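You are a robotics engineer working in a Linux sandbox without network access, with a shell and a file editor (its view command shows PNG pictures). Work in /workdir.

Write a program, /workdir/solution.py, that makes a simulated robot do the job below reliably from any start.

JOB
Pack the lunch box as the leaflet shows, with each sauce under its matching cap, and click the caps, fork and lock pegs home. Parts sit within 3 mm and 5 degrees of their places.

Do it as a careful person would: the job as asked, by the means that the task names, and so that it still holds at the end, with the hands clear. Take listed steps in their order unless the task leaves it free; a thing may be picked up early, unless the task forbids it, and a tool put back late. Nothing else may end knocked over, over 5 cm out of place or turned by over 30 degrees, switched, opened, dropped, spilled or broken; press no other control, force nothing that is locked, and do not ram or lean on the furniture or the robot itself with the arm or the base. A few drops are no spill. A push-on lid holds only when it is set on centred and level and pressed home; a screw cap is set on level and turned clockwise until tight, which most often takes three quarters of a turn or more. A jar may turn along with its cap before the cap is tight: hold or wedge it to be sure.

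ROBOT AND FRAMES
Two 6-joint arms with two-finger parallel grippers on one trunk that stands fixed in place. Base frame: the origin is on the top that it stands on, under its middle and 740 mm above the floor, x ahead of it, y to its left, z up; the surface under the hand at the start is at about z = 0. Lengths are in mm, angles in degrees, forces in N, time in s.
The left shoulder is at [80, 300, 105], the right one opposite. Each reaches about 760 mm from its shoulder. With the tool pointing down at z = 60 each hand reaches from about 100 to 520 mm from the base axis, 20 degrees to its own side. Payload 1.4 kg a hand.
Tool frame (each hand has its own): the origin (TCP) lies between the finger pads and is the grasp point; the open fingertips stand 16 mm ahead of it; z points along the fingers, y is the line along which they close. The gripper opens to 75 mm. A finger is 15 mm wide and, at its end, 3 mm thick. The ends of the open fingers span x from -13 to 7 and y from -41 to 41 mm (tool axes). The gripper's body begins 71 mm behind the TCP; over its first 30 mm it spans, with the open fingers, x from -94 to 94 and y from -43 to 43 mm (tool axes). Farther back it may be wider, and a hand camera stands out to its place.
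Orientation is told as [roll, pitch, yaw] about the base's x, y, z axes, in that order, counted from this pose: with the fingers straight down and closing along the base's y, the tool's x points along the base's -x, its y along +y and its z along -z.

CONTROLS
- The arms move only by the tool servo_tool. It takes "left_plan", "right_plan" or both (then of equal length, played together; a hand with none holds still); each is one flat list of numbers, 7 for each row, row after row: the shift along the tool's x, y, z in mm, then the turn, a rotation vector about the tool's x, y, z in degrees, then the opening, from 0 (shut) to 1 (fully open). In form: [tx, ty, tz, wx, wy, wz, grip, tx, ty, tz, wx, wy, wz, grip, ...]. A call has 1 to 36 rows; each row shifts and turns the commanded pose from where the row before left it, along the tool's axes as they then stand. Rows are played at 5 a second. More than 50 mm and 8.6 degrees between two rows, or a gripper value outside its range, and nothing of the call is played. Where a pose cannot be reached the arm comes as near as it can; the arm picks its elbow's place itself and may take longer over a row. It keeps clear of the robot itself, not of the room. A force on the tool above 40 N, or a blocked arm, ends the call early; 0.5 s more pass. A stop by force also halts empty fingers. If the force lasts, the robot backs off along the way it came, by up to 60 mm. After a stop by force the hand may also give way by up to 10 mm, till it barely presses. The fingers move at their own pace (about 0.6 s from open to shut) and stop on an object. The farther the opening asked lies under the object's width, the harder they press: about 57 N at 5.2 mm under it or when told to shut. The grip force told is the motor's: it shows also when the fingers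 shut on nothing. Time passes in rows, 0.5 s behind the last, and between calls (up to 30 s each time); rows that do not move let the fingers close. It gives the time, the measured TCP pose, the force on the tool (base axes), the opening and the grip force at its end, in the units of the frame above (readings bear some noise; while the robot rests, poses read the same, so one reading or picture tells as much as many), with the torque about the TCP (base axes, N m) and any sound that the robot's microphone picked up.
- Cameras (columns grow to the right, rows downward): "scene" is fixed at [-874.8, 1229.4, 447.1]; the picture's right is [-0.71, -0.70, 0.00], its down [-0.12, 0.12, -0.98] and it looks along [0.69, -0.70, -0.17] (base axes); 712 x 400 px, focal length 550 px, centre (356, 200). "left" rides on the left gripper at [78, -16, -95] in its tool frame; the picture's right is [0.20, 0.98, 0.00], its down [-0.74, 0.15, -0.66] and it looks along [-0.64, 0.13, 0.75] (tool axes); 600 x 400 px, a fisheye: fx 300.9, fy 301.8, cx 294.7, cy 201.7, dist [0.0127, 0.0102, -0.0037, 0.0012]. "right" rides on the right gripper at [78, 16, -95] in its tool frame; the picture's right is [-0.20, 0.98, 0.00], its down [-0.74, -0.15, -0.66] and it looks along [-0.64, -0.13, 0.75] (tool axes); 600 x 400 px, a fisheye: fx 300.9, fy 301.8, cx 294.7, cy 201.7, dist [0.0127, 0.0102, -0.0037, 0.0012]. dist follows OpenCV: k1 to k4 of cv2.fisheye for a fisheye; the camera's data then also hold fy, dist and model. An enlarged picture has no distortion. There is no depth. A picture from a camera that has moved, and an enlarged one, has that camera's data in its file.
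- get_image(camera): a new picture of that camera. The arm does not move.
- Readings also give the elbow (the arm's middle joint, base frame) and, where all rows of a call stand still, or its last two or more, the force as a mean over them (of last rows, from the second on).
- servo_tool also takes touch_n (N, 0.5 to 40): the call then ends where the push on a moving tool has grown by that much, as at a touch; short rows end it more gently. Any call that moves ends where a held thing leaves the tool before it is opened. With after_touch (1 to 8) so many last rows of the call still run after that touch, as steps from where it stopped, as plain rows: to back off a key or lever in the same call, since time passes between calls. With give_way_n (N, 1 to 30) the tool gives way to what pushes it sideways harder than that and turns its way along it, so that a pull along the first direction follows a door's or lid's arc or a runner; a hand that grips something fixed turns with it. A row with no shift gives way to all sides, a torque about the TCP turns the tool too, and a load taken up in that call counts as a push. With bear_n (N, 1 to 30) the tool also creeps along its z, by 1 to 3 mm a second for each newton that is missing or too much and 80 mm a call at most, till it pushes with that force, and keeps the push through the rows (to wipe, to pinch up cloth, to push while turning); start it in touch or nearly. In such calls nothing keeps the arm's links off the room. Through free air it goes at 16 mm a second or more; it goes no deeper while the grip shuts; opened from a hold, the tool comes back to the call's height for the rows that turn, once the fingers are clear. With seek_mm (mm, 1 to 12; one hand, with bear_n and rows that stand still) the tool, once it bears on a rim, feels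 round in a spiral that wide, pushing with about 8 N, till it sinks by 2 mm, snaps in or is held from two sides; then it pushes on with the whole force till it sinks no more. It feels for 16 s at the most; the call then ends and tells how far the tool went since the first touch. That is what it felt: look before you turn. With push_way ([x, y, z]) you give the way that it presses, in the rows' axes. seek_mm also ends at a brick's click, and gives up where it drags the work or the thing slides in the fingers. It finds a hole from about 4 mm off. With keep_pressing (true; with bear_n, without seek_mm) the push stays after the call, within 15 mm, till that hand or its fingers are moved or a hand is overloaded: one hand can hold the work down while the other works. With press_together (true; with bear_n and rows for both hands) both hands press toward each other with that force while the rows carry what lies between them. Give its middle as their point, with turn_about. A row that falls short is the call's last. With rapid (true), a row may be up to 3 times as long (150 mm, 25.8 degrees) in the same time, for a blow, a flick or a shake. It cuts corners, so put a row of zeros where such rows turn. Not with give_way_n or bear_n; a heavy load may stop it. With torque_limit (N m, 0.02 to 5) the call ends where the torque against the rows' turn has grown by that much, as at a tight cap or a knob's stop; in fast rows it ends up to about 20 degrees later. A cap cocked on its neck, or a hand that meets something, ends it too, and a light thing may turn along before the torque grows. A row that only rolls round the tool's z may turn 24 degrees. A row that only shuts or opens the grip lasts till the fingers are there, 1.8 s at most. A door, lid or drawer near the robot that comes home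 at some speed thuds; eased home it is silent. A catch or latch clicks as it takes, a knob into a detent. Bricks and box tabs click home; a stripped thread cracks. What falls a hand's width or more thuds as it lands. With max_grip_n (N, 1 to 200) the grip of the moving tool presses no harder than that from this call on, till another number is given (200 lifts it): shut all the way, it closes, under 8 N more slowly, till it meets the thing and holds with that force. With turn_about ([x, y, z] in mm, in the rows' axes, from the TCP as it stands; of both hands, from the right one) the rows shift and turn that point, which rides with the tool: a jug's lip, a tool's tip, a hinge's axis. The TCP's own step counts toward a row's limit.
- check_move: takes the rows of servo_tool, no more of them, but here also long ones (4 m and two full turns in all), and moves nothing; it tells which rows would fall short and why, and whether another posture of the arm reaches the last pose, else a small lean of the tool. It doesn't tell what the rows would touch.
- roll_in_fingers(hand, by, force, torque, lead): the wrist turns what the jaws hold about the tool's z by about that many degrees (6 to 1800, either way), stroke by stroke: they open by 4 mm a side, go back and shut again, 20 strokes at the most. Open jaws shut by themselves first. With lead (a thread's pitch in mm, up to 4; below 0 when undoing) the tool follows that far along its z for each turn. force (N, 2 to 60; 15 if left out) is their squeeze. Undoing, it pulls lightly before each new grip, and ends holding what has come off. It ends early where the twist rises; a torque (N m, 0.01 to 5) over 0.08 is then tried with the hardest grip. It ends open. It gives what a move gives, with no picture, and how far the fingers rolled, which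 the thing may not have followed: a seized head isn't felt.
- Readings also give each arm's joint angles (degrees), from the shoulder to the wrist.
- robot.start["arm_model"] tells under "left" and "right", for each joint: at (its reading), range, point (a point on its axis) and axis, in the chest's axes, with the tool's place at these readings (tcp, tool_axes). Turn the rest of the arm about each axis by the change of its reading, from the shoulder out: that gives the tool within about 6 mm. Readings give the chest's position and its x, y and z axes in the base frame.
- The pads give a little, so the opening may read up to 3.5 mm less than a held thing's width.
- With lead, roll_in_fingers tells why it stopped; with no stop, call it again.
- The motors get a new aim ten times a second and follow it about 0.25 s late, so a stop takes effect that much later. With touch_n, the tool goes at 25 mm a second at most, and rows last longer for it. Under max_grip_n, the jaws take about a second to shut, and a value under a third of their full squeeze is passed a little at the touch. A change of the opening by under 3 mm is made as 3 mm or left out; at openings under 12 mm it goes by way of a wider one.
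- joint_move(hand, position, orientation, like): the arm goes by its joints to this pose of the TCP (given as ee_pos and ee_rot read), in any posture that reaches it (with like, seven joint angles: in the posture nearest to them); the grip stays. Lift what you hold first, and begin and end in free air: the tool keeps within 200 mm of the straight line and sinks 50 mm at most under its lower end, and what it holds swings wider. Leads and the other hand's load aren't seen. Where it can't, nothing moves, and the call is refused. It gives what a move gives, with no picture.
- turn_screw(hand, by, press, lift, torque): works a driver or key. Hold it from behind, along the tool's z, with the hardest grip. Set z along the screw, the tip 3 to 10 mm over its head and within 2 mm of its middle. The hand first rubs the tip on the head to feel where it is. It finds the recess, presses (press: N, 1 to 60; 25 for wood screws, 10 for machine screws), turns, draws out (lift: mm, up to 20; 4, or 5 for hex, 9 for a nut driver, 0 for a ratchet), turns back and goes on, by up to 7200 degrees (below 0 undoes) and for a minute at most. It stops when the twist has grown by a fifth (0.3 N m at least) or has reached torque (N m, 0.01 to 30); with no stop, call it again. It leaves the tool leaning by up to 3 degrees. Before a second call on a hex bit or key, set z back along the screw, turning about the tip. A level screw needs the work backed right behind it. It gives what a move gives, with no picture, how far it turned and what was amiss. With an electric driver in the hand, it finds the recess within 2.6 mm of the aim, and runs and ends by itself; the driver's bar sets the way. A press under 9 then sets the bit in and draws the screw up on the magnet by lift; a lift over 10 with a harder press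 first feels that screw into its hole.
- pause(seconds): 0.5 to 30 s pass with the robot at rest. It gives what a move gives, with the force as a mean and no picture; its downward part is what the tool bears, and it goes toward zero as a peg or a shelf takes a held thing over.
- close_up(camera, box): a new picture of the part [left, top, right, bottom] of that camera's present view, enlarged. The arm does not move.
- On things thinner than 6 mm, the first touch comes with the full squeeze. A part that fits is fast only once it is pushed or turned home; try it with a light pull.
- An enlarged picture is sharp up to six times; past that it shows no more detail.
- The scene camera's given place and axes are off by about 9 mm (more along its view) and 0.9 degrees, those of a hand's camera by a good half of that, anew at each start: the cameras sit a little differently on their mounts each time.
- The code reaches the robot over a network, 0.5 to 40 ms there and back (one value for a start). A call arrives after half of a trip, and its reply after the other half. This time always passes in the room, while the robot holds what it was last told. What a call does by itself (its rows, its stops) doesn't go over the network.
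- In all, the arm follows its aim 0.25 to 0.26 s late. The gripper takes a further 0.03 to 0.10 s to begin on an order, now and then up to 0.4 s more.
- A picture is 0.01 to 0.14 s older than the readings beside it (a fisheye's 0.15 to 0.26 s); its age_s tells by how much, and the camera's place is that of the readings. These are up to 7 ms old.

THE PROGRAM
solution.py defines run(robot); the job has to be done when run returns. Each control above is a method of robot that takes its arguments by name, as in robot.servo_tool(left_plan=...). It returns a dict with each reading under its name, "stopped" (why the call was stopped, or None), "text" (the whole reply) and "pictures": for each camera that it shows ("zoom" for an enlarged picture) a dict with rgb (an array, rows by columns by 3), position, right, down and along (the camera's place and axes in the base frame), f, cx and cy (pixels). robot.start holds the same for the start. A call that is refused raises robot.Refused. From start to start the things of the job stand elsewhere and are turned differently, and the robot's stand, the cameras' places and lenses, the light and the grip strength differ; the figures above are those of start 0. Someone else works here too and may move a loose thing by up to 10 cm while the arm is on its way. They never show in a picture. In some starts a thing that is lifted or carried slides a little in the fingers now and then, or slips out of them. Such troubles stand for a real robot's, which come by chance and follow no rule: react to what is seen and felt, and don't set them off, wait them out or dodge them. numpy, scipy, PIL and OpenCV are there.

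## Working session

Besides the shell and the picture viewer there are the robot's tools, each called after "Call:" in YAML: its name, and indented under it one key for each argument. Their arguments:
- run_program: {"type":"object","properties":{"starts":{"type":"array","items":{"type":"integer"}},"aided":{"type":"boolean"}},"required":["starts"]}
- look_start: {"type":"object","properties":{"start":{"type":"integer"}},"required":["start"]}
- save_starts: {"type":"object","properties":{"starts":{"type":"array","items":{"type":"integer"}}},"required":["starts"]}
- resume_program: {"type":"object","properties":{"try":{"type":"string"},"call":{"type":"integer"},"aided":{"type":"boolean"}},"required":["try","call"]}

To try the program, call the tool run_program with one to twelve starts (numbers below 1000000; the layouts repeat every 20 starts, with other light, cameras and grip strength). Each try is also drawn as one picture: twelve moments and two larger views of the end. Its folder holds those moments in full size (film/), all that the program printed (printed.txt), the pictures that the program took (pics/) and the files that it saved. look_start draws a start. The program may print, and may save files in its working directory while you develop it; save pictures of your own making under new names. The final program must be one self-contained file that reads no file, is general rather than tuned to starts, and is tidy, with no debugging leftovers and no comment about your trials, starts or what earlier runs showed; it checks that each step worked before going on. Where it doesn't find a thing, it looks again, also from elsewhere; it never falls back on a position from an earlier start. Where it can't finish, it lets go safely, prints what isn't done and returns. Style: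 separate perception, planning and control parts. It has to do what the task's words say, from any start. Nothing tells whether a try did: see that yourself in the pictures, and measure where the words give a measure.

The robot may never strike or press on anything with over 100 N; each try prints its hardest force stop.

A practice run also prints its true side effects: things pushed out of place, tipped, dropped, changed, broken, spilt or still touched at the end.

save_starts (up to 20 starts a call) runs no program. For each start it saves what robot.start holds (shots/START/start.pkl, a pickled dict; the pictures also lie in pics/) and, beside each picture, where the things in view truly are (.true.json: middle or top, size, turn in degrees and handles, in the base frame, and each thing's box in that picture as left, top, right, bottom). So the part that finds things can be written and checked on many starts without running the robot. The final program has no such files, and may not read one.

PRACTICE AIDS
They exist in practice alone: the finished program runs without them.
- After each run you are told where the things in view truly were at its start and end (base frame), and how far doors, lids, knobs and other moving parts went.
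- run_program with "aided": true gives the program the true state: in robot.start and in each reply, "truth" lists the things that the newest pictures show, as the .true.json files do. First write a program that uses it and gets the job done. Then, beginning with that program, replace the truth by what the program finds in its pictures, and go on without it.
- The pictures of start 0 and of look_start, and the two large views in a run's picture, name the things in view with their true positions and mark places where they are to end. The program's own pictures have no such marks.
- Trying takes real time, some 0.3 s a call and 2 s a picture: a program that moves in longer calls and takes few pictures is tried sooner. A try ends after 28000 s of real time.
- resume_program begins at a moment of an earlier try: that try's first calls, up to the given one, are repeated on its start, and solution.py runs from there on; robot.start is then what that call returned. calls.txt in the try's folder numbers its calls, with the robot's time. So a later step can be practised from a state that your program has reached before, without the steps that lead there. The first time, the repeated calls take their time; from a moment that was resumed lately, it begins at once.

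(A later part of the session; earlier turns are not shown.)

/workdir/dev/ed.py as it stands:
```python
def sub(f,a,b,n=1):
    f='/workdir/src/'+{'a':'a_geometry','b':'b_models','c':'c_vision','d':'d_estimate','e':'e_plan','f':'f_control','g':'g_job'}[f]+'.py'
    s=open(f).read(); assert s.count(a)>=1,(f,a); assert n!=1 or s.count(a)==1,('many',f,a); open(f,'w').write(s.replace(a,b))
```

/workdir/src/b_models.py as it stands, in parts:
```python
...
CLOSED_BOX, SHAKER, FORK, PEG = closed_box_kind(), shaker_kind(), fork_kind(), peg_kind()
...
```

```bash
cd /workdir; for d in runs/061*; do echo == $d; grep -E "faces|found|STUCK|Trouble" $d/trace.txt | cut -c1-170 | head -60; done
```

```text
== runs/061_start82
  faces 882/4 947/4
found fork@92 [177 -415 4] 177 true [177 -414 6] 0
  faces 561/4 586/4
found fork@108 [140 -338 7] 5 true [141 -339 6] 0
  faces 496/3 723/3
found ice pack@138 [387 79 6] 179 true [390 78 8] 180
  faces 743/3 986/3
found ice pack@165 [383 77 6] 180 true [387 77 8] 180
  faces 919/3 819/3
found ice pack@196 [419 64 7] 1 true [423 63 8] 0
== runs/061_start83
found short divider@58 [252 133 29] 0 true [245 129 30] 0
  faces 483/3 729/3
found ice pack@108 [387 -1 8] 180 true [379 -7 8] 180
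  faces 567/3 816/3
found ice pack@135 [384 -25 8] 180 true [376 -30 8] 180
  faces 640/3 623/3
found ice pack@169 [415 7 9] 0 true [406 1 8] 0
== runs/061_start84
  faces 661/4 334/4
found fork@91 [256 -362 10] 5 true [259 -361 10] 0
  faces -195/3 513/4
found fork@126 [367 135 5] 178 true [366 136 6] 180
  faces 738/4 373/4
found fork@166 [339 101 5] 1 true [339 101 6] 0
  faces 591/3 826/3
found ice pack@195 [386 -34 8] 180 true [386 -34 8] 180
  faces 844/3 788/3
found ice pack@228 [398 10 8] 1 true [398 11 8] 0
== runs/061_start85
found short divider@52 [302 217 29] 0 true [299 229 30] 0
  faces 758/4 344/4
found fork@102 [385 -51 5] 1 true [383 -39 6] 0
  faces -361/2 293/4
found fork@136 [366 108 5] 176 true [363 119 6] 180
  faces -28/3 386/4
found fork@163 [280 105 5] 175 true [276 114 6] 180
  faces -142/0 -31/4
found fork@192 [384 30 4] 178 true [379 41 6] 0
  faces 647/4 -112/3
found fork@210 [393 98 5] 1 true [389 109 6] 0
  faces 840/3 691/3
found ice pack@237 [202 103 6] 0 true [197 114 8] 0
  faces 615/3 854/3
found ice pack@269 [431 0 8] 180 true [427 13 8] 180
  faces 567/3 811/3
found ice pack@299 [151 101 5] 180 true [146 112 8] 180
  faces 751/3 600/3
found ice pack@326 [289 104 6] 1 true [284 115 8] 0
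== runs/061_start86
  faces 907/4 646/4
found fork@90 [149 -128 5] 3 true [151 -128 6] 0
  faces -27/4 -94/4
found fork@127 [409 42 7] 24 true [408 43 6] 180
  faces 420/3 619/3
found ice pack@158 [408 187 8] 180 true [405 190 8] 180
  faces 501/3 793/3
found ice pack@184 [411 390 12] 179 true [405 394 12] 180
  faces 461/3 749/3
found ice pack@207 [416 384 12] 180 true [410 387 12] 180
  faces 827/3 717/3
found ice pack@238 [440 158 8] 0 true [437 162 8] 0
```

```bash
cd /workdir; cat > /tmp/e.py <<'E'
import sys; sys.path.insert(0,'/workdir/dev')
from ed import sub
sub('c','''        return down if len(down.sightings) > 1 and down.merit > up.merit + 50 else self
''','''        margin = 250 if self.kind is FORK else 80
        return down if len(down.sightings) > 1 and down.merit > max(up.merit, 0) + margin else self
''')
E
python3 /tmp/e.py; awk 'length>120' src/*.py; rm -rf src_v11; cp -r src src_v11; echo VERBOSE=0 > dev/r.py; ./build.sh dev/r.py; python3 -c "import solution"; cat build.sh; df -h /workdir | tail -1
```

```text
2605 solution.py
#!/bin/bash
# build.sh [final] | build.sh [settings file] [post file]
cd /workdir
cat src/[a-z]_*.py > solution.py
if [ "$1" != final ]; then [ -n "$1" ] && cat "$1" >> solution.py; cat dev/record.py >> solution.py; [ -n "$2" ] && cat "$2" >> solution.py; fi
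python3 -m py_compile solution.py && wc -l solution.py
/dev/vda        252G  7.9G   74G  10% /
```

Call:
run_program:
  starts: [87,88,89,90,91,92,93,94,95,96,97,98]
  aided: true

```text
start 87: the program ran to its end; ended at 1117 s after 695 calls; force stops 0; side effects: none; picture: runs/062_start87/film.png
truly, at the start (base frame, mm): lunch box middle [369.0, 86.0, 33.0], turned -170.0 degrees; ice pack middle [426.0, 421.0, 12.0], turned -90.0 degrees; rolled lettuce wrap middle [356.0, 421.0, 20.0], turned -90.0 degrees; long divider middle [296.0, 408.0, 30.0], turned -90.0 degrees; short divider middle [297.0, 273.0, 30.0], turned -90.0 degrees; ketchup pot middle [241.0, 403.0, 26.0], turned -90.0 degrees; mustard pot middle [241.0, 333.0, 26.0], turned -90.0 degrees; mayo pot middle [240.0, 473.0, 26.0], turned -90.0 degrees; mini shaker middle [240.0, 263.0, 29.0], turned -90.0 degrees; lunch box lid middle [314.0, -184.0, 20.0], turned -73.0 degrees; red pot cap middle [298.0, -341.0, 10.0], turned -73.0 degrees; yellow pot cap middle [428.0, -301.0, 10.0], turned -73.0 degrees; white pot cap middle [363.0, -321.0, 10.0], turned -73.0 degrees; lunch fork middle [193.0, -212.0, 17.0], turned -73.0 degrees; lock peg middle [427.0, 274.0, 19.0], turned -90.0 degrees; lock peg middle [362.0, 274.0, 19.0], turned -90.0 degrees
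truly, at the end (base frame, mm): lunch box middle [194.0, 41.0, 33.0], turned 180.0 degrees; lunch box lid middle [195.0, 41.0, 76.0], turned 180.0 degrees; lunch fork middle [187.0, 83.0, 81.0], turned 180.0 degrees; lock peg middle [194.0, 129.0, 71.0], turned -88.0 degrees; lock peg middle [194.0, -47.0, 71.0], turned 165.0 degrees; first lunch tray middle [334.0, 368.0, 9.0], turned -90.0 degrees; second lunch tray middle [306.0, -226.0, 7.0], turned -73.0 degrees; green napkin middle [271.0, 657.0, 17.0], its own corners [[352.0, 719.0, 1.0], [296.0, 618.0, 1.0], [279.0, 511.0, 0.0], [160.0, 739.0, 1.0]], 40% lying open; lunch box leaflet middle [607.0, 126.0, 133.0], turned -88.0 degrees
missing [] box [363.6 88.3] -170@46
The lunch box is packed.

start 88: the program ran to its end; ended at 1118 s after 693 calls; force stops 0; side effects: none; picture: runs/062_start88/film.png
truly, at the start (base frame, mm): lunch box middle [329.0, 18.0, 33.0], turned -82.0 degrees; ice pack middle [428.0, 371.0, 12.0], turned -89.0 degrees; rolled lettuce wrap middle [358.0, 370.0, 20.0], turned -89.0 degrees; long divider middle [298.0, 357.0, 30.0], turned -89.0 degrees; short divider middle [300.0, 223.0, 30.0], turned -89.0 degrees; ketchup pot middle [243.0, 352.0, 26.0], turned -89.0 degrees; mustard pot middle [244.0, 282.0, 26.0], turned -89.0 degrees; mayo pot middle [242.0, 422.0, 26.0], turned -89.0 degrees; mini shaker middle [243.0, 212.0, 29.0], turned -89.0 degrees; lunch box lid middle [367.0, -229.0, 20.0], turned -94.0 degrees; red pot cap middle [297.0, -370.0, 10.0], turned -94.0 degrees; yellow pot cap middle [432.0, -379.0, 10.0], turned -94.0 degrees; white pot cap middle [364.0, -374.0, 10.0], turned -94.0 degrees; lunch fork middle [244.0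, -212.0, 17.0], turned -94.0 degrees; lock peg middle [430.0, 224.0, 19.0], turned -89.0 degrees; lock peg middle [365.0, 223.0, 19.0], turned -89.0 degrees
truly, at the end (base frame, mm): lunch box middle [208.0, 7.0, 33.0], turned 165.0 degrees; lunch box lid middle [207.0, 7.0, 76.0], turned 165.0 degrees; lunch fork middle [210.0, 50.0, 81.0], turned 166.0 degrees; lock peg middle [185.0, -78.0, 71.0], turned -88.0 degrees; lock peg middle [230.0, 92.0, 71.0], turned -165.0 degrees; first lunch tray middle [337.0, 318.0, 9.0], turned -89.0 degrees; second lunch tray middle [345.0, -266.0, 7.0], turned -94.0 degrees; green napkin middle [271.0, 607.0, 17.0], its own corners [[352.0, 669.0, 1.0], [296.0, 568.0, 1.0], [279.0, 461.0, 0.0], [160.0, 689.0, 1.0]], 40% lying open; lunch box leaflet middle [610.0, 70.0, 133.0], turned -91.0 degrees
missing [] box [333.1 10.3] -82@45
@514 Trying again: the shaker does not go in
The lunch box is packed.

start 89: the program ran to its end; ended at 1110 s after 671 calls; force stops 0; side effects: none; picture: runs/062_start89/film.png
truly, at the start (base frame, mm): lunch box middle [360.0, 37.0, 33.0], turned -6.0 degrees; ice pack middle [427.0, 375.0, 12.0], turned -89.0 degrees; rolled lettuce wrap middle [358.0, 373.0, 20.0], turned -89.0 degrees; long divider middle [298.0, 360.0, 30.0], turned -89.0 degrees; short divider middle [301.0, 225.0, 30.0], turned -89.0 degrees; ketchup pot middle [243.0, 354.0, 26.0], turned -89.0 degrees; mustard pot middle [245.0, 284.0, 26.0], turned -89.0 degrees; mayo pot middle [241.0, 423.0, 26.0], turned -89.0 degrees; mini shaker middle [244.0, 213.0, 29.0], turned -89.0 degrees; lunch box lid middle [326.0, -223.0, 20.0], turned -73.0 degrees; red pot cap middle [310.0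, -380.0, 10.0], turned -73.0 degrees; yellow pot cap middle [440.0, -340.0, 10.0], turned -73.0 degrees; white pot cap middle [375.0, -360.0, 10.0], turned -73.0 degrees; lunch fork middle [205.0, -251.0, 17.0], turned -73.0 degrees; lock peg middle [431.0, 228.0, 19.0], turned -89.0 degrees; lock peg middle [366.0, 227.0, 19.0], turned -89.0 degrees
truly, at the end (base frame, mm): lunch box middle [219.0, -6.0, 33.0], turned 120.0 degrees; lunch box lid middle [219.0, -6.0, 76.0], turned 120.0 degrees; lunch fork middle [252.0, 22.0, 81.0], turned 120.0 degrees; lock peg middle [295.0, 38.0, 71.0], turned -89.0 degrees; lock peg middle [143.0, -49.0, 71.0], turned -104.0 degrees; second lunch tray middle [318.0, -266.0, 7.0], turned -73.0 degrees; first lunch tray middle [337.0, 321.0, 9.0], turned -89.0 degrees; green napkin middle [271.0, 607.0, 17.0], its own corners [[352.0, 669.0, 1.0], [296.0, 568.0, 1.0], [279.0, 461.0, 0.0], [160.0, 689.0, 1.0]], 40% lying open; lunch box leaflet middle [610.0, 114.0, 133.0], turned -88.0 degrees
missing [] box [356.7 42.0] -6@42
The lunch box is packed.

start 90: the program ran to its end; ended at 640 s after 313 calls; force stops 0; side effects: none; picture: runs/062_start90/film.png
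truly, at the start (base frame, mm): lunch box middle [366.0, 31.0, 33.0], turned -1.0 degrees; ice pack middle [414.0, 382.0, 12.0], turned -88.0 degrees; rolled lettuce wrap middle [344.0, 379.0, 20.0], turned -88.0 degrees; long divider middle [285.0, 365.0, 30.0], turned -88.0 degrees; short divider middle [289.0, 231.0, 30.0], turned -88.0 degrees; ketchup pot middle [230.0, 359.0, 26.0], turned -88.0 degrees; mustard pot middle [232.0, 289.0, 26.0], turned -88.0 degrees; mayo pot middle [228.0, 429.0, 27.0], turned -88.0 degrees; mini shaker middle [232.0, 219.0, 29.0], turned -88.0 degrees; lunch box lid middle [368.0, -227.0, 20.0], turned -88.0 degrees; red pot cap middle [313.0, -374.0, 10.0], turned -88.0 degrees; yellow pot cap middle [449.0, -369.0, 10.0], turned -88.0 degrees; white pot cap middle [381.0, -372.0, 10.0], turned -88.0 degrees; lunch fork middle [244.0, -223.0, 17.0], turned -88.0 degrees; lock peg middle [419.0, 235.0, 19.0], turned -88.0 degrees; lock peg middle [354.0, 233.0, 19.0], turned -88.0 degrees
truly, at the end (base frame, mm): lunch box middle [207.0, 5.0, 33.0], turned 45.0 degrees; ice pack middle [178.0, 34.0, 12.0], turned -135.0 degrees; rolled lettuce wrap middle [178.0, 35.0, 36.0], turned -136.0 degrees; long divider middle [203.0, 8.0, 30.0], turned 45.0 degrees; short divider middle [269.0, 17.0, 30.0], turned -46.0 degrees; ketchup pot middle [230.0, 278.0, 22.0], turned -37.0 degrees; mustard pot middle [256.0, 249.0, 26.0], turned -94.0 degrees; mayo pot middle [228.0, 428.0, 27.0], turned -88.0 degrees; mini shaker middle [232.0, 219.0, 29.0], turned -88.0 degrees; lunch box lid middle [368.0, -227.0, 20.0], turned -88.0 degrees; red pot cap middle [313.0, -374.0, 10.0], turned -88.0 degrees; yellow pot cap middle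 [449.0, -369.0, 10.0], turned -88.0 degrees; white pot cap middle [381.0, -372.0, 10.0], turned -88.0 degrees; lunch fork middle [244.0, -223.0, 17.0], turned -88.0 degrees; lock peg middle [419.0, 235.0, 19.0], turned -88.0 degrees; lock peg middle [354.0, 232.0, 19.0], turned -88.0 degrees
missing [] box [366.9 26.9] -1@42
@212 Trying again: the short divider does not go in
@258 Trying again: stopped in row 16 (left hand): the held thing left the tool; the commanded pose is now the measured one
Stopped: the ketchup pot was not found. Not done: ketchup pot, mustard pot, mayo pot, red cap, yellow cap, white cap, shaker, lid, fork, lock peg, lock peg.

start 91: the program ran to its end; ended at 1133 s after 669 calls; force stops 0; side effects: none; picture: runs/062_start91/film.png
truly, at the start (base frame, mm): lunch box middle [292.0, -22.0, 33.0], turned -92.0 degrees; ice pack middle [417.0, 337.0, 12.0], turned -90.0 degrees; rolled lettuce wrap middle [347.0, 337.0, 20.0], turned -90.0 degrees; long divider middle [287.0, 325.0, 31.0], turned -90.0 degrees; short divider middle [287.0, 190.0, 30.0], turned -90.0 degrees; ketchup pot middle [232.0, 320.0, 26.0], turned -90.0 degrees; mustard pot middle [232.0, 250.0, 26.0], turned -90.0 degrees; mayo pot middle [232.0, 390.0, 27.0], turned -90.0 degrees; mini shaker middle [230.0, 180.0, 29.0], turned -90.0 degrees; lunch box lid middle [344.0, -281.0, 20.0], turned -85.0 degrees; red pot cap middle [295.0, -431.0, 10.0], turned -85.0 degrees; yellow pot cap middle [430.0, -420.0, 10.0], turned -85.0 degrees; white pot cap middle [362.0, -425.0, 10.0], turned -85.0 degrees; lunch fork middle [220.0, -282.0, 17.0], turned -85.0 degrees; lock peg middle [417.0, 190.0, 19.0], turned -90.0 degrees; lock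 peg middle [352.0, 190.0, 19.0], turned -90.0 degrees
truly, at the end (base frame, mm): lunch box middle [211.0, -59.0, 33.0], turned 150.0 degrees; lunch box lid middle [211.0, -59.0, 76.0], turned 150.0 degrees; lunch fork middle [225.0, -18.0, 81.0], turned 150.0 degrees; lock peg middle [256.0, 17.0, 71.0], turned -120.0 degrees; lock peg middle [167.0, -134.0, 71.0], turned -77.0 degrees; second lunch tray middle [327.0, -321.0, 7.0], turned -85.0 degrees; first lunch tray middle [325.0, 285.0, 9.0], turned -90.0 degrees; green napkin middle [271.0, 558.0, 17.0], its own corners [[352.0, 619.0, 1.0], [296.0, 518.0, 1.0], [279.0, 411.0, 0.0], [160.0, 639.0, 1.0]], 40% lying open; lunch box leaflet middle [589.0, 66.0, 133.0], turned -92.0 degrees
missing [] box [286.5 -27.7] -92@48
The lunch box is packed.

start 92: the program ran to its end; ended at 1188 s after 718 calls; force stops 0; side effects: none; picture: runs/062_start92/film.png
truly, at the start (base frame, mm): lunch box middle [323.0, -85.0, 33.0], turned -91.0 degrees; ice pack middle [416.0, 285.0, 12.0], turned -90.0 degrees; rolled lettuce wrap middle [346.0, 284.0, 20.0], turned -90.0 degrees; long divider middle [286.0, 272.0, 30.0], turned -90.0 degrees; short divider middle [287.0, 137.0, 30.0], turned -90.0 degrees; ketchup pot middle [231.0, 267.0, 26.0], turned -90.0 degrees; mustard pot middle [232.0, 197.0, 26.0], turned -90.0 degrees; mayo pot middle [231.0, 337.0, 27.0], turned -90.0 degrees; lunch box lid middle [326.0, -331.0, 20.0], turned -77.0 degrees; red pot cap middle [300.0, -486.0, 10.0], turned -77.0 degrees; yellow pot cap middle [432.0, -456.0, 10.0], turned -77.0 degrees; white pot cap middle [366.0, -471.0, 10.0], turned -77.0 degrees; lunch fork middle [203.0,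 -350.0, 17.0], turned -77.0 degrees; lock peg middle [417.0, 138.0, 19.0], turned -90.0 degrees; lock peg middle [352.0, 138.0, 19.0], turned -90.0 degrees; first lunch tray middle [325.0, 232.0, 9.0], turned -90.0 degrees
truly, at the end (base frame, mm): lunch box middle [210.0, -67.0, 33.0], turned 151.0 degrees; lunch box lid middle [210.0, -67.0, 76.0], turned 151.0 degrees; lunch fork middle [223.0, -27.0, 81.0], turned 151.0 degrees; lock peg middle [253.0, 10.0, 71.0], turned -119.0 degrees; lock peg middle [167.0, -144.0, 71.0], turned -135.0 degrees; second lunch tray middle [315.0, -373.0, 7.0], turned -77.0 degrees; first lunch tray middle [325.0, 232.0, 10.0], turned -90.0 degrees; green napkin middle [271.0, 507.0, 17.0], its own corners [[352.0, 569.0, 1.0], [296.0, 468.0, 1.0], [278.0, 361.0, 0.0], [160.0, 589.0, 1.0]], 40% lying open; napkin basket middle [315.0, 345.0, -205.0], turned -90.0 degrees; lunch box leaflet middle [608.0, -58.0, 133.0], turned -89.0 degrees
missing [] box [319.9 -83.9] -91@52
The lunch box is packed.

start 93: the program ran to its end; ended at 1019 s after 621 calls; force stops 0; side effects: none; picture: runs/062_start93/film.png
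truly, at the start (base frame, mm): lunch box middle [276.0, 10.0, 33.0], turned 92.0 degrees; ice pack middle [423.0, 370.0, 12.0], turned -93.0 degrees; rolled lettuce wrap middle [354.0, 374.0, 20.0], turned -93.0 degrees; long divider middle [293.0, 365.0, 30.0], turned -93.0 degrees; short divider middle [286.0, 230.0, 30.0], turned -93.0 degrees; ketchup pot middle [238.0, 363.0, 26.0], turned -93.0 degrees; mustard pot middle [234.0, 293.0, 26.0], turned -93.0 degrees; mayo pot middle [241.0, 433.0, 27.0], turned -93.0 degrees; mini shaker middle [229.0, 223.0, 29.0], turned -93.0 degrees; lunch box lid middle [344.0, -240.0, 20.0], turned -85.0 degrees; red pot cap middle [296.0, -390.0, 10.0], turned -85.0 degrees; yellow pot cap middle [432.0, -378.0, 10.0], turned -85.0 degrees; white pot cap middle [364.0, -384.0, 10.0], turned -85.0 degrees; lunch fork middle [220.0, -242.0, 17.0], turned -85.0 degrees; lock peg middle [416.0, 224.0, 19.0], turned -93.0 degrees; lock peg middle [351.0, 227.0, 19.0], turned -93.0 degrees
truly, at the end (base frame, mm): lunch box middle [222.0, -5.0, 33.0], turned 46.0 degrees; lunch box lid middle [221.0, -5.0, 76.0], turned 46.0 degrees; lunch fork middle [256.0, -29.0, 81.0], turned 46.0 degrees; lock peg middle [285.0, -67.0, 71.0], turned 103.0 degrees; lock peg middle [158.0, 56.0, 71.0], turned -139.0 degrees; first lunch tray middle [329.0, 323.0, 9.0], turned -93.0 degrees; second lunch tray middle [328.0, -280.0, 7.0], turned -85.0 degrees; green napkin middle [271.0, 607.0, 17.0], its own corners [[352.0, 669.0, 1.0], [296.0, 568.0, 1.0], [278.0, 461.0, 0.0], [160.0, 689.0, 1.0]], 40% lying open; lunch box leaflet middle [595.0, 47.0, 133.0], turned -87.0 degrees
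missing [] box [266.6 11.2] 92@42
The lunch box is packed.

start 94: the program ran to its end; ended at 1102 s after 669 calls; force stops 0; side effects: none; picture: runs/062_start94/film.png
truly, at the start (base frame, mm): lunch box middle [281.0, 25.0, 33.0], turned 157.0 degrees; ice pack middle [417.0, 387.0, 12.0], turned -90.0 degrees; rolled lettuce wrap middle [347.0, 387.0, 20.0], turned -90.0 degrees; long divider middle [287.0, 375.0, 31.0], turned -90.0 degrees; short divider middle [287.0, 240.0, 30.0], turned -90.0 degrees; ketchup pot middle [232.0, 370.0, 26.0], turned -90.0 degrees; mustard pot middle [232.0, 300.0, 26.0], turned -90.0 degrees; mayo pot middle [232.0, 440.0, 27.0], turned -90.0 degrees; mini shaker middle [230.0, 230.0, 29.0], turned -90.0 degrees; lunch box lid middle [342.0, -238.0, 20.0], turned -92.0 degrees; red pot cap middle [276.0, -381.0, 10.0], turned -92.0 degrees; yellow pot cap middle [412.0, -386.0, 10.0], turned -92.0 degrees; white pot cap middle [344.0, -383.0, 10.0], turned -92.0 degrees; lunch fork middle [218.0, -225.0, 17.0], turned -92.0 degrees; lock peg middle [417.0, 240.0, 19.0], turned -90.0 degrees; lock peg middle [352.0, 240.0, 19.0], turned -90.0 degrees
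truly, at the end (base frame, mm): lunch box middle [214.0, -2.0, 33.0], turned 165.0 degrees; lunch box lid middle [214.0, -2.0, 76.0], turned 165.0 degrees; lunch fork middle [218.0, 41.0, 81.0], turned 165.0 degrees; lock peg middle [237.0, 83.0, 71.0], turned 75.0 degrees; lock peg middle [190.0, -86.0, 71.0], turned -122.0 degrees; first lunch tray middle [325.0, 335.0, 10.0], turned -90.0 degrees; second lunch tray middle [321.0, -275.0, 7.0], turned -92.0 degrees; green napkin middle [271.0, 607.0, 17.0], its own corners [[352.0, 669.0, 1.0], [296.0, 568.0, 1.0], [279.0, 461.0, 0.0], [160.0, 689.0, 1.0]], 40% lying open; lunch box leaflet middle [573.0, 101.0, 133.0], turned -88.0 degrees
missing [] box [279.9 27.6] 158@46
The lunch box is packed.

start 95: the program ran to its end; ended at 1164 s after 685 calls; force stops 0; side effects: none; picture: runs/062_start95/film.png
truly, at the start (base frame, mm): lunch box middle [318.0, 39.0, 33.0], turned -73.0 degrees; ice pack middle [417.0, 387.0, 12.0], turned -90.0 degrees; rolled lettuce wrap middle [347.0, 387.0, 20.0], turned -90.0 degrees; long divider middle [287.0, 375.0, 31.0], turned -90.0 degrees; short divider middle [287.0, 240.0, 30.0], turned -90.0 degrees; ketchup pot middle [232.0, 370.0, 26.0], turned -90.0 degrees; mustard pot middle [232.0, 300.0, 26.0], turned -90.0 degrees; mayo pot middle [232.0, 440.0, 27.0], turned -90.0 degrees; mini shaker middle [230.0, 230.0, 29.0], turned -90.0 degrees; lunch box lid middle [345.0, -212.0, 20.0], turned -91.0 degrees; red pot cap middle [281.0, -355.0, 10.0], turned -91.0 degrees; yellow pot cap middle [417.0, -359.0, 10.0], turned -91.0 degrees; white pot cap middle [349.0, -357.0, 10.0], turned -91.0 degrees; lunch fork middle [221.0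, -200.0, 17.0], turned -91.0 degrees; lock peg middle [417.0, 240.0, 19.0], turned -90.0 degrees; lock peg middle [352.0, 240.0, 19.0], turned -90.0 degrees
truly, at the end (base frame, mm): lunch box middle [225.0, 21.0, 33.0], turned 180.0 degrees; lunch box lid middle [226.0, 22.0, 76.0], turned 180.0 degrees; lunch fork middle [218.0, 64.0, 81.0], turned 180.0 degrees; lock peg middle [225.0, 109.0, 71.0], turned -76.0 degrees; lock peg middle [225.0, -67.0, 71.0], turned 134.0 degrees; first lunch tray middle [325.0, 335.0, 10.0], turned -90.0 degrees; second lunch tray middle [324.0, -249.0, 7.0], turned -91.0 degrees; green napkin middle [271.0, 608.0, 17.0], its own corners [[352.0, 669.0, 1.0], [296.0, 568.0, 1.0], [279.0, 461.0, 0.0], [160.0, 689.0, 1.0]], 40% lying open
missing [] box [325.1 38.9] -73@47
@77 Trying again: stopped in row 7 (left hand): the held thing left the tool; the commanded pose is now the measured one
found ice pack@86 [257 23 48] 21 true [251 23 49] 21
The lunch box is packed.

start 96: the program ran to its end; ended at 1094 s after 679 calls; force stops 0; side effects: none; picture: runs/062_start96/film.png
truly, at the start (base frame, mm): lunch box middle [271.0, 33.0, 33.0], turned 165.0 degrees; ice pack middle [410.0, 384.0, 12.0], turned -88.0 degrees; rolled lettuce wrap middle [341.0, 380.0, 20.0], turned -88.0 degrees; long divider middle [281.0, 366.0, 30.0], turned -88.0 degrees; short divider middle [287.0, 231.0, 30.0], turned -88.0 degrees; ketchup pot middle [226.0, 359.0, 26.0], turned -88.0 degrees; mustard pot middle [229.0, 289.0, 26.0], turned -88.0 degrees; mayo pot middle [223.0, 428.0, 27.0], turned -88.0 degrees; mini shaker middle [230.0, 219.0, 29.0], turned -88.0 degrees; lunch box lid middle [339.0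, -239.0, 20.0], turned -100.0 degrees; red pot cap middle [253.0, -371.0, 10.0], turned -100.0 degrees; yellow pot cap middle [387.0, -395.0, 10.0], turned -100.0 degrees; white pot cap middle [320.0, -383.0, 10.0], turned -100.0 degrees; lock peg middle [417.0, 237.0, 19.0], turned -88.0 degrees; lock peg middle [352.0, 234.0, 19.0], turned -88.0 degrees; first lunch tray middle [321.0, 328.0, 9.0], turned -88.0 degrees
truly, at the end (base frame, mm): lunch box middle [205.0, 3.0, 33.0], turned 165.0 degrees; lunch box lid middle [206.0, 3.0, 76.0], turned 165.0 degrees; lunch fork middle [209.0, 46.0, 81.0], turned 165.0 degrees; lock peg middle [228.0, 88.0, 71.0], turned -177.0 degrees; lock peg middle [183.0, -82.0, 71.0], turned 122.0 degrees; second lunch tray middle [312.0, -273.0, 7.0], turned -100.0 degrees; first lunch tray middle [321.0, 328.0, 10.0], turned -88.0 degrees; green napkin middle [271.0, 607.0, 17.0], its own corners [[352.0, 669.0, 1.0], [296.0, 568.0, 1.0], [278.0, 461.0, 0.0], [160.0, 689.0, 1.0]], 40% lying open; lunch box leaflet middle [586.0, 70.0, 133.0], turned -92.0 degrees
missing [] box [277.4 30.8] 165@42
The lunch box is packed.

start 97: the program ran to its end; ended at 1168 s after 674 calls; force stops 0; side effects: none; picture: runs/062_start97/film.png
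truly, at the start (base frame, mm): lunch box middle [258.0, -79.0, 33.0], turned 90.0 degrees; ice pack middle [417.0, 287.0, 12.0], turned -90.0 degrees; rolled lettuce wrap middle [347.0, 287.0, 20.0], turned -90.0 degrees; long divider middle [287.0, 275.0, 31.0], turned -90.0 degrees; short divider middle [287.0, 140.0, 30.0], turned -90.0 degrees; ketchup pot middle [232.0, 270.0, 26.0], turned -90.0 degrees; mustard pot middle [232.0, 200.0, 26.0], turned -90.0 degrees; mayo pot middle [232.0, 340.0, 27.0], turned -90.0 degrees; mini shaker middle [230.0, 130.0, 29.0], turned -90.0 degrees; lunch box lid middle [359.0, -326.0, 20.0], turned -86.0 degrees; red pot cap middle [309.0, -475.0, 10.0], turned -86.0 degrees; yellow pot cap middle [445.0, -465.0, 10.0], turned -86.0 degrees; white pot cap middle [377.0, -470.0, 10.0], turned -86.0 degrees; lunch fork middle [235.0, -326.0, 17.0], turned -86.0 degrees; lock peg middle [417.0, 140.0, 19.0], turned -90.0 degrees; lock peg middle [352.0, 140.0, 19.0], turned -90.0 degrees
truly, at the end (base frame, mm): lunch box middle [220.0, -81.0, 33.0], turned 134.0 degrees; lunch box lid middle [220.0, -81.0, 76.0], turned 133.0 degrees; lunch fork middle [245.0, -46.0, 81.0], turned 134.0 degrees; lock peg middle [284.0, -20.0, 71.0], turned 149.0 degrees; lock peg middle [156.0, -142.0, 71.0], turned 164.0 degrees; first lunch tray middle [325.0, 235.0, 9.0], turned -90.0 degrees; second lunch tray middle [342.0, -365.0, 7.0], turned -86.0 degrees; green napkin middle [271.0, 507.0, 17.0], its own corners [[352.0, 569.0, 1.0], [296.0, 468.0, 1.0], [279.0, 361.0, 0.0], [160.0, 589.0, 1.0]], 40% lying open
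found short divider@56 [277 142 29] 1 true [287 140 30] 0
missing [] box [251.0 -77.4] 91@56
The lunch box is packed.

start 98: the program ran to its end; ended at 1123 s after 695 calls; force stops 0; side effects: none; picture: runs/062_start98/film.png
truly, at the start (base frame, mm): lunch box middle [325.0, 97.0, 33.0], turned 9.0 degrees; ice pack middle [417.0, 437.0, 12.0], turned -90.0 degrees; rolled lettuce wrap middle [347.0, 437.0, 20.0], turned -90.0 degrees; long divider middle [287.0, 425.0, 31.0], turned -90.0 degrees; short divider middle [287.0, 290.0, 30.0], turned -90.0 degrees; ketchup pot middle [232.0, 420.0, 26.0], turned -90.0 degrees; mustard pot middle [232.0, 350.0, 26.0], turned -90.0 degrees; mayo pot middle [232.0, 490.0, 27.0], turned -90.0 degrees; mini shaker middle [230.0, 280.0, 29.0], turned -90.0 degrees; lunch box lid middle [333.0, -169.0, 20.0], turned -74.0 degrees; red pot cap middle [315.0, -326.0, 10.0], turned -74.0 degrees; yellow pot cap middle [446.0, -288.0, 10.0], turned -74.0 degrees; white pot cap middle [380.0, -307.0, 10.0], turned -74.0 degrees; lunch fork middle [212.0, -195.0, 17.0], turned -74.0 degrees; lock peg middle [417.0, 290.0, 19.0], turned -90.0 degrees; lock peg middle [352.0, 290.0, 19.0], turned -90.0 degrees
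truly, at the end (base frame, mm): lunch box middle [207.0, 39.0, 33.0], turned 45.0 degrees; lunch box lid middle [207.0, 39.0, 76.0], turned 45.0 degrees; lunch fork middle [243.0, 15.0, 81.0], turned 45.0 degrees; lock peg middle [145.0, 101.0, 71.0], turned -90.0 degrees; lock peg middle [269.0, -23.0, 71.0], turned -180.0 degrees; first lunch tray middle [325.0, 385.0, 10.0], turned -90.0 degrees; second lunch tray middle [325.0, -211.0, 7.0], turned -74.0 degrees; green napkin middle [271.0, 657.0, 17.0], its own corners [[352.0, 719.0, 1.0], [296.0, 618.0, 1.0], [279.0, 511.0, 0.0], [160.0, 739.0, 1.0]], 40% lying open; lunch box leaflet middle [607.0, 99.0, 133.0], turned -89.0 degrees
missing [] box [331.4 97.7] 9@41
@219 Trying again: the ketchup pot is not where it was
The lunch box is packed.
```

```bash
cd /workdir; python3 dev/sc.py 062; tail -60 runs/062_start90/trace.txt | cut -c1-200; sed -n 250,320p runs/062_start90/calls.txt | cut -c1-150
```

```text
062_start87 ice(0,0,0|0,0) wrap(1,0,0|0,0) long(0,1,0|0,0) short(0,1,0|0,0) ketchup(0,0,0|0,0) mustard(-1,1,0|0,0) mayo(0,0,0|0,0) shaker(-1,0,0|0,0) lid(-1,0,0|0,0) redC(0,0,0|0,0) yellowC(-1,1,0|0,0) whiteC(0,0,0|0,0) fork(-1,0,0|0,0) peg+(0,0,0|0,0) peg-(0,0,0|0,1)
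062_start88 ice(1,-1,0|0,0) wrap(0,-1,0|0,0) long(1,-1,0|0,0) short(1,-1,0|0,0) ketchup(0,-1,0|0,0) mustard(1,-1,0|0,0) mayo(0,0,0|0,0) shaker(1,-1,0|0,0) lid(1,0,0|0,0) redC(0,-1,0|0,0) yellowC(1,-1,0|0,0) whiteC(0,0,0|0,0) fork(1,0,0|1,0) peg+(0,0,0|0,2) peg-(1,0,0|0,1)
062_start89 ice(0,0,0|0,0) !!wrap(3,0,0|0,0) long(-1,0,0|0,0) short(0,-1,0|0,0) ketchup(0,0,0|0,0) mustard(-1,1,0|0,0) mayo(0,0,0|0,0) shaker(0,0,0|0,0) lid(0,0,0|0,0) redC(0,0,0|0,0) yellowC(-1,0,0|0,0) whiteC(0,0,0|0,0) fork(0,-1,0|0,0) peg+(1,-1,0|0,1) peg-(0,0,0|0,1)
062_start90 ice(0,-1,0|0,0) wrap(1,0,0|-1,0) long(-1,0,0|0,0) short(-1,-1,0|-1,0) !!ketchup(185,213,-4|0,90) !!mustard(183,174,0|0,0) !!mayo(290,320,1|0,0) !!shaker(94,170,0|0,0) !!lid(-50,-278,-56|-133,0) !!redC(-125,-307,-36|0,0) !!yellowC(-25,-400,-36|0,0) !!whiteC(-76,-354,-36|0,0) !!fork(-143,-145,-64|-133,0)
062_start91 ice(1,-1,0|0,0) wrap(0,0,0|0,0) long(1,0,0|0,0) short(0,-2,0|0,0) ketchup(-1,0,0|0,0) mustard(-1,0,0|0,0) mayo(1,-1,0|0,0) shaker(0,-2,0|0,0) lid(0,0,0|0,0) redC(-1,0,1|0,0) yellowC(-1,1,0|0,0) whiteC(1,-1,0|0,0) fork(1,-1,0|0,0) peg+(1,-1,0|0,0) peg-(-1,0,0|0,1)
062_start92 ice(1,0,0|0,0) wrap(0,1,0|0,0) long(0,-1,0|0,0) short(0,0,0|0,0) ketchup(0,0,0|0,0) mustard(0,1,0|0,0) mayo(0,0,0|0,0) lid(0,0,0|0,0) redC(0,0,0|0,0) yellowC(0,1,0|0,0) whiteC(0,0,0|0,0) fork(0,1,0|0,0) shaker(0,-1,0|0,0) peg+(0,0,0|0,0) peg-(0,0,0|0,1)
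062_start93 ice(1,-1,0|0,0) wrap(-1,0,0|0,0) long(-1,0,0|0,0) short(-1,0,0|-1,0) ketchup(-1,0,0|0,0) mustard(-1,0,0|0,0) mayo(0,0,0|0,0) shaker(-1,1,0|0,0) lid(-1,1,0|0,0) redC(0,1,1|0,0) yellowC(-1,0,0|0,0) whiteC(0,0,1|0,0) fork(-1,1,0|0,0) peg+(-1,0,0|0,0) peg-(-1,0,0|0,1)
062_start94 ice(1,-1,0|0,0) wrap(-1,-1,0|0,0) long(1,-1,0|0,0) short(1,-1,0|0,0) ketchup(0,0,0|0,0) mustard(1,0,0|0,0) mayo(0,-1,0|0,0) shaker(0,-1,0|0,0) lid(0,0,0|0,0) redC(0,0,1|0,0) yellowC(1,0,0|0,0) whiteC(0,-1,0|0,0) fork(0,-1,0|0,0) peg+(1,-1,0|0,1) peg-(0,0,0|0,1)
062_start95 ice(-1,-1,0|0,0) wrap(0,1,0|0,0) long(-1,0,0|0,0) short(0,1,0|0,0) ketchup(-1,1,0|0,0) mustard(0,0,0|0,0) mayo(0,0,0|0,0) shaker(0,0,0|0,0) lid(-1,-1,0|0,0) redC(-1,1,0|0,0) yellowC(-1,0,1|0,0) whiteC(0,0,1|0,0) fork(-1,-1,0|0,0) peg+(0,0,0|0,0) peg-(0,0,0|0,1)
062_start96 ice(-1,-1,0|0,0) wrap(-1,1,0|0,0) long(0,0,0|0,0) short(0,1,0|0,0) ketchup(0,0,0|0,0) mustard(0,0,0|0,0) mayo(0,1,0|0,0) shaker(0,0,0|0,0) lid(-1,0,0|0,0) redC(0,0,0|0,0) yellowC(0,0,0|0,0) whiteC(0,1,0|0,0) fork(0,-1,0|0,0) peg+(-1,0,0|0,0) peg-(0,0,0|0,1)
062_start97 ice(0,0,0|0,0) wrap(0,0,0|-1,0) long(-1,0,0|0,0) short(-1,1,0|0,0) ketchup(-1,1,0|0,0) mustard(0,0,0|0,0) mayo(-1,0,0|0,0) shaker(0,0,0|0,0) lid(0,0,0|-1,0) redC(-1,1,1|0,0) yellowC(0,0,0|0,0) whiteC(-1,0,0|0,0) fork(0,0,0|0,0) peg+(1,0,0|0,1) peg-(-1,0,0|0,2)
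062_start98 ice(-1,0,0|0,0) wrap(-1,1,0|0,0) long(0,1,0|0,0) short(0,1,0|0,0) ketchup(0,1,0|0,0) mustard(0,0,0|0,0) mayo(0,1,0|0,0) shaker(0,1,0|0,0) lid(0,0,0|0,0) redC(0,-1,0|0,0) yellowC(0,0,0|0,0) whiteC(0,1,1|0,0) fork(1,0,0|0,0) peg+(0,0,0|0,0) peg-(0,0,0|0,0)
missing [] box [366.9 26.9] -1@42
[0@42] drag left -> [207.3 1.3] 44
ice pack@71 left 0.95/305 yaw 92 lean 0 roll -0 w 29.6 F 25.4
  see@74 0.83/151 0.99/323 0.99/323 chg [0.3 -0.1 1.1 -0.5 -0.2 -0.1] off [2.4 -1.6 75.7 -0.6 -0.4 -0.2]
  see@85 0.71/103 1.00/122 1.00/122 chg [0.1 0.0 -0.1 -0.1 -0.1 -0.1] off [-0.2 1.0 9.9 -0.1 0.0 -0.0]
  see@91 0.87/131 1.00/126 1.00/126 chg [0.2 -0.0 -0.3 -0.2 -0.2 -0.1] off [0.2 1.2 10.2 -0.4 -0.2 -0.1]
  see@97 0.87/129 1.00/126 1.00/126 chg [0.0 0.0 -0.0 -0.0 -0.0 -0.0] off [-0.1 -1.1 11.7 -0.1 0.0 -0.0]
  down@105 [0.2 -0.3 -0.1 -0.1 0.0 0.1] F [-0.3, -0.4, 3.2] 
  set@114 ice pack True 0.85/187 [1.1 -0.4 1.2] 
[1@114] wrap@123 left 0.81/355 yaw 92 lean -6 roll 0 w 30.8 F 3.3
  see@126 0.79/240 0.98/350 0.98/350 chg [-0.7 0.0 1.5 0.1 0.2 -0.1] off [2.3 1.3 60.2 0.1 -0.3 -0.1]
  see@136 0.87/241 1.00/151 1.00/151 chg [0.9 0.2 -0.7 -0.0 -0.6 0.1] off [0.5 1.5 5.7 -0.2 0.0 0.0]
  see@139 0.81/223 1.00/152 1.00/152 chg [0.8 0.3 -0.6 0.0 -0.5 0.2] off [0.2 -0.0 5.3 0.1 0.0 0.1]
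  down@142 [0.2 -0.8 2.0 -0.1 0.0 -0.1] F [0.6, 0.9, 2.7] 
  set@147 wrap True 0.91/411 [0.8 0.2 0.5] 
[2@147] long divider@156 left 0.90/362 yaw 92 lean 18 roll 0 w 11.3 F 28.3
  see@160 0.96/171 0.98/490 0.98/490 chg [-0.1 0.0 1.8 0.3 -0.6 -0.2] off [0.1 0.6 79.1 -0.2 0.8 -0.4]
  see@165 0.96/172 0.98/469 0.98/469 chg [-0.4 -0.1 0.4 -0.0 0.1 0.0] off [-0.3 0.1 65.4 -0.1 -0.1 -0.1]
  down@180 [0.1 -0.3 1.7 -0.1 -0.0 0.1] F [0.0, 0.4, 2.8] 
  set@185 long divider True 0.94/306 [1.1 0.5 0.2] 
[3@185] short divider@196 left 0.86/212 yaw -88 lean 12 roll 0 w 11.2 F 25.9
  see@200 0.95/131 1.00/402 1.00/402 chg [0.1 -0.0 1.9 0.0 -0.3 -0.0] off [-2.7 -1.3 77.6 -0.3 0.2 -0.1]
  see@205 0.92/131 0.97/378 0.97/378 chg [-0.1 -0.1 0.4 0.0 -0.3 -0.1] off [0.3 0.4 66.1 -0.2 -0.0 -0.0]
  down@211 [0.3 1.4 52.6 0.2 -0.0 0.0] F [0.5, -0.6, 6.2] 
  see@212 0.92/124 0.97/380 0.97/380 chg [-0.1 0.0 -0.1 -0.0 0.2 -0.1] off [0.9 1.5 52.8 0.3 -0.0 -0.0]
TROUBLE@212 the short divider does not go in
[3@215]   see@217 0.96/132 0.99/403 0.99/403 chg [-0.1 0.0 0.1 0.0 0.1 -0.0] off [-1.0 -0.2 77.1 -0.1 0.0 -0.1]
  see@223 0.91/129 0.97/391 0.97/391 chg [0.0 -0.0 0.3 0.0 -0.3 -0.1] off [-0.6 0.9 66.1 -0.0 0.0 0.0]
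  see@228 0.92/130 0.97/385 0.97/385 chg [0.0 0.0 -0.0 0.0 -0.1 -0.0] off [-0.1 -0.5 66.5 -0.0 0.0 0.1]
  down@240 [-0.1 -0.7 1.1 0.0 -0.0 0.2] F [0.1, -0.7, 4.1] 
  set@245 short divider True 0.87/161 [1.4 0.2 0.7] 
[4@245] ketchup pot@256 left 0.96/128 yaw -75 lean -6 roll -0 w 34.8 F 15.3
TROUBLE@258 stopped in row 16 (left hand): the held thing left the tool; the commanded pose is now the measured one
[4@261]   locate@263 1 m 23 n 1 [211 247 13] 49
  locate@267 3 none
  locate@269 1 none
  locate@271 1 none
  locate@273 1 none
  locate@275 1 none
  locate@277 1 none
  locate@279 1 none
  locate@281 1 none
  locate@283 1 m -24 n 1 [194 -37 22] 24
  locate@287 3 none
  locate@289 1 none
  locate@292 1 none
  locate@295 1 none
  locate@298 1 m 69 n 1 [315 -363 26] 54
  locate@302 3 m -129 n 2 [309 -365 14] 169
  locate@304 1 none
  locate@306 1 m 97 n 1 [307 -371 30] 144
  locate@310 3 m -180 n 1 [314 -376 18] 156
  locate@312 1 none
wall 1041 cpu 82 {'servo_tool': 773, 'get_image': 162}
250 420.7 s get_image
251 421.9 s servo_tool
252 423.6 s servo_tool
253 424.8 s servo_tool
254 425.7 s servo_tool
255 426.7 s servo_tool
256 428.6 s servo_tool
257 430.3 s servo_tool
258 434.5 s servo_tool
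259 435.4 s servo_tool
260 436.3 s servo_tool
261 437.7 s servo_tool
262 443.6 s servo_tool
263 443.6 s get_image
264 451.9 s servo_tool
265 451.9 s get_image
266 455.9 s servo_tool
267 455.9 s get_image
268 464.6 s servo_tool
269 464.6 s get_image
270 472.5 s servo_tool
271 472.6 s get_image
272 482.8 s servo_tool
273 482.8 s get_image
274 490.9 s servo_tool
275 490.9 s get_image
276 498.5 s servo_tool
277 498.5 s get_image
278 508.9 s servo_tool
279 508.9 s get_image
280 515.1 s servo_tool
281 515.1 s get_image
282 522.3 s servo_tool
283 522.3 s get_image
284 531.7 s servo_tool
285 531.8 s get_image
286 536.5 s servo_tool
287 536.5 s get_image
288 543.4 s servo_tool
289 543.4 s get_image
290 551.2 s servo_tool
291 557.0 s servo_tool
292 557.0 s get_image
293 567.5 s servo_tool
294 568.9 s servo_tool
295 568.9 s get_image
296 579.4 s servo_tool
297 582.3 s servo_tool
298 582.4 s get_image
299 592.4 s servo_tool
300 592.4 s get_image
301 596.4 s servo_tool
302 596.4 s get_image
303 603.6 s servo_tool
304 603.7 s get_image
305 612.9 s servo_tool
306 612.9 s get_image
307 622.0 s servo_tool
308 622.0 s get_image
309 626.1 s servo_tool
310 626.2 s get_image
311 633.0 s servo_tool
312 633.0 s get_image
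313 639.7 s servo_tool
```

View /workdir/runs/062_start90/film.png

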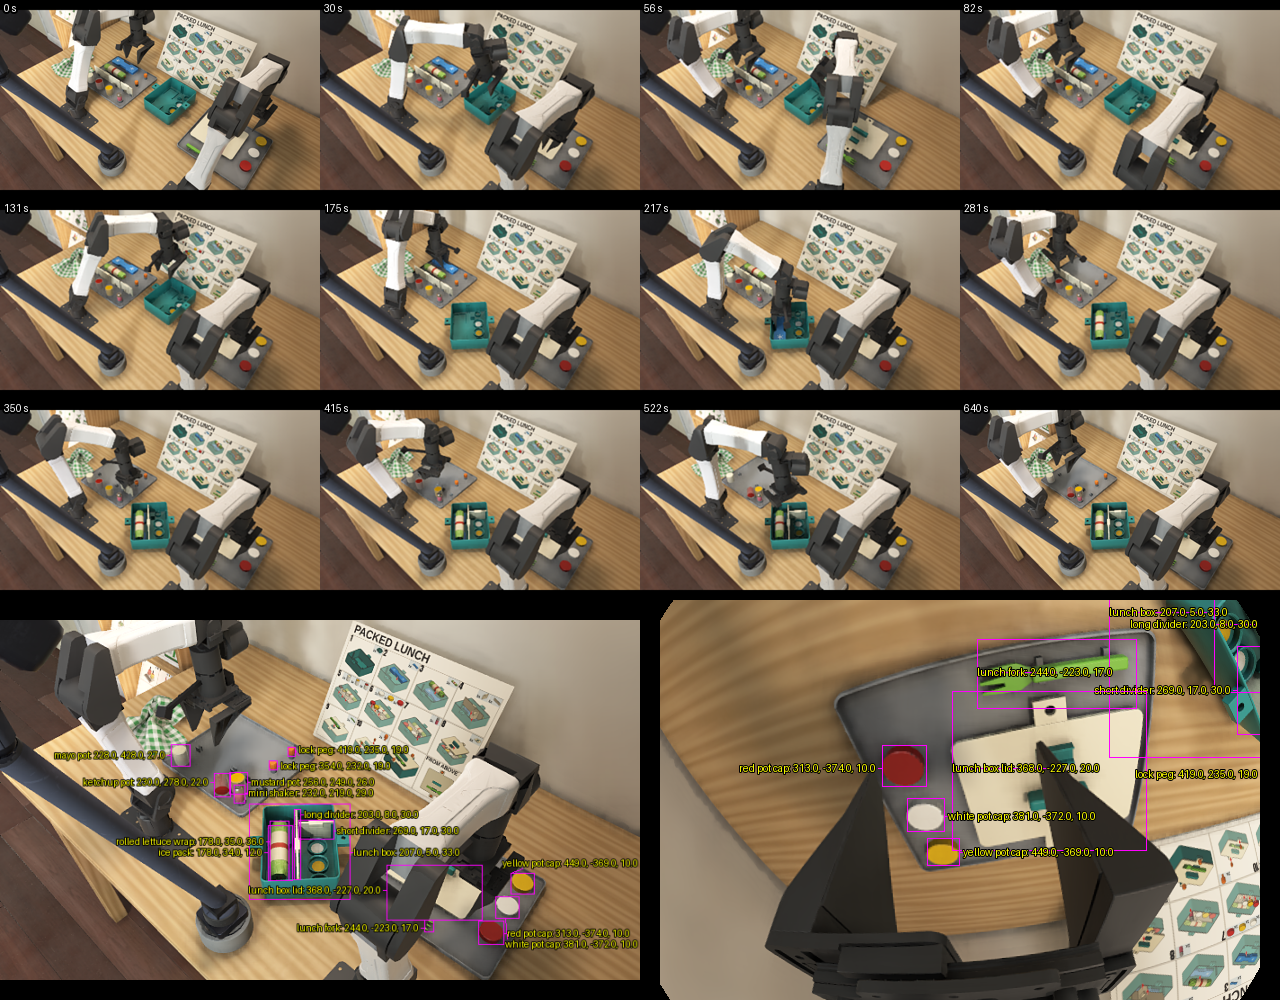

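```bash
cd /workdir; sed -n 1,200p dev/v.py; ls runs/062_start90/pics | tail -40 | tr '\n' ' '; sed -n 160,201p src/c_vision.py
```

```text
"""v.py run [list | idx... | name substring]: overlays of logged sightings"""
import os,sys
sys.path.insert(0,'/workdir/dev')
from lib import *
KINDS={k.name:k for k in [TRAY,BOX,CLOSED_BOX,ICE_PACK,WRAP,LONG_DIVIDER,SHORT_DIVIDER,*POTS.values(),*CAPS.values(),SHAKER,LID,FORK,PEG]}
class Run:
    def __init__(s,name):
        s.dir=glob.glob(f'/workdir/runs/{name}*')[0] if '_' not in name else f'/workdir/runs/{name}'
        s.L,s.N=pickle.load(open(s.dir+'/log.pkl','rb'))
        fs=[f for f in sorted(glob.glob(s.dir+'/pics/*.png'),key=lambda f:int(os.path.basename(f).split('_')[0])) if not os.path.basename(f).startswith('000')]
        ids=[i for i,(n,k,r) in enumerate(s.L) if n in('get_image','close_up')]
        s.files=dict(zip(ids,fs[len(fs)-len(ids):]));s.ok=len(ids)==len(fs)
        s.S={}
        for i,a,k in s.N:
            if a[0]=='sight': s.S.setdefault(i,[]).append((a[1],k))
    def view(s,i,gains=None):
        p=dict(list(s.L[i][2]['pictures'].values())[0]);p['rgb']=np.array(Image.open(s.files[i]).convert('RGB'))
        if gains is None: gains=s.S[i][0][1]['gains'] if i in s.S else (1,1,1)
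        return View(p,gains)
    def others(s,k): return [(hand_shape(round(max(o,0)*5)/5),T) for o,T in k['hands']]+[(KINDS[n].shape,T) for n,T in k['others']]
    def draw(s,i,scale=1,only=None):
        v=s.view(i);sets=[];best={}
        for n,k in s.S.get(i,[]):
            if only and only not in n: continue
            if n not in best or k['support']>=best[n]['support'] or k['found']: best[n]=k
        for n,k in best.items():
            c=Contour(v,KINDS[n].shape,k['frame']@pose_of(k['change']),s.others(k))
            if not len(c.points): continue
            o,wt=c.borders(v,3);ok=((abs(o)<2.5*np.hypot(.3,.12*c.scale)[:,None])&(wt>.15)).any(1)
            sets+=[(c.pixels[~ok],(255,0,255)),(c.pixels[ok],(255,255,0))]
        im=overlay(v,sets,scale);cv2.putText(im,str(i),(5,22),0,.7,(255,0,255),2);return im
if __name__=='__main__':
    R=Run(sys.argv[1]);a=sys.argv[2:]
    if not a:
        print(R.ok)
        for i in R.files: print(i,os.path.basename(R.files[i]),' '.join(f"{n}:{k['support']:.2f}" for n,k in R.S.get(i,[]))[:170])
    else:
        sc=1;cols=3
        for x in list(a):
            if x.startswith('s='): sc=float(x[2:]);a.remove(x)
            if x.startswith('c='): cols=int(x[2:]);a.remove(x)
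        sheet([R.draw(int(i),sc) for i in a],min(cols,len(a)))
307_left.json 307_left.png 309_left.json 309_left.png 312_left.json 312_left.png 314_left.json 314_left.png 316_left.json 316_left.png 318_left.json 318_left.png 321_left.json 321_left.png 323_left.json 323_left.png 325_left.json 325_left.png 327_left.json 327_left.png 331_right.json 331_right.png 334_right.json 334_right.png 338_right.json 338_right.png 340_right.json 340_right.png 342_right.json 342_right.png 344_right.json 344_right.png 346_right.json 346_right.png 349_right.json 349_right.png 351_right.json 351_right.png 353_right.json 353_right.png         normals = along[:, ::-1] * (1, -1) / (np.linalg.norm(along, axis=1)[:, None] + 1e-12)
        self.normals = normals * np.sign((across * normals).sum(1))[:, None]

    def borders(self, view, reach, shade=True):
        offsets, worth = np.zeros((2, len(self.points), 4))
        for colour in set(self.colours):
            mine = self.colours == colour
            offsets[mine], worth[mine] = view.borders(self.pixels[mine], self.normals[mine], colour, reach, shade)
        return offsets, worth


@dataclass
class Match:
    """A correction of a thing's pose (in its own axes), and how well the outline bears it out."""
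    change: np.ndarray
    prior: np.ndarray  # the covariance of the pose before
    spread: np.ndarray  # and after
    support: float = 0.0  # the share of the visible outline that was found
    length: float = 0.0  # its length
    weakest: float = 0.0  # that share among the parts that fix its place along x, or else along y
    in_view: float = 0.0  # the length of the visible outline
    surprise: float = 0.0  # the correction's square, measured by the prior

    def good(self):
        return self.support > 0.55 and self.length > 15 and self.surprise < 40

    def sure(self):
        return self.good() and self.support > 0.72 and self.surprise < 20

    def refutes(self):
        return self.in_view > 30 and self.support < 0.3

    def evidence(self, prior):
        """The log-likelihood of what was seen, had the pose's covariance been prior."""
        inv = np.linalg.inv
        information, pull = inv(self.spread) - inv(self.prior), inv(self.spread) @ self.change
        narrowing = np.linalg.slogdet(np.eye(6) + prior @ information)[1]
        return 0.5 * (pull @ inv(information + inv(prior)) @ pull - narrowing)

    def beats(self, other):
        """Whether this match, made with more doubt than the other, explains the picture clearly better."""
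        likelier = self.good() and self.evidence(self.prior) > self.evidence(other.prior) + 2.5
```

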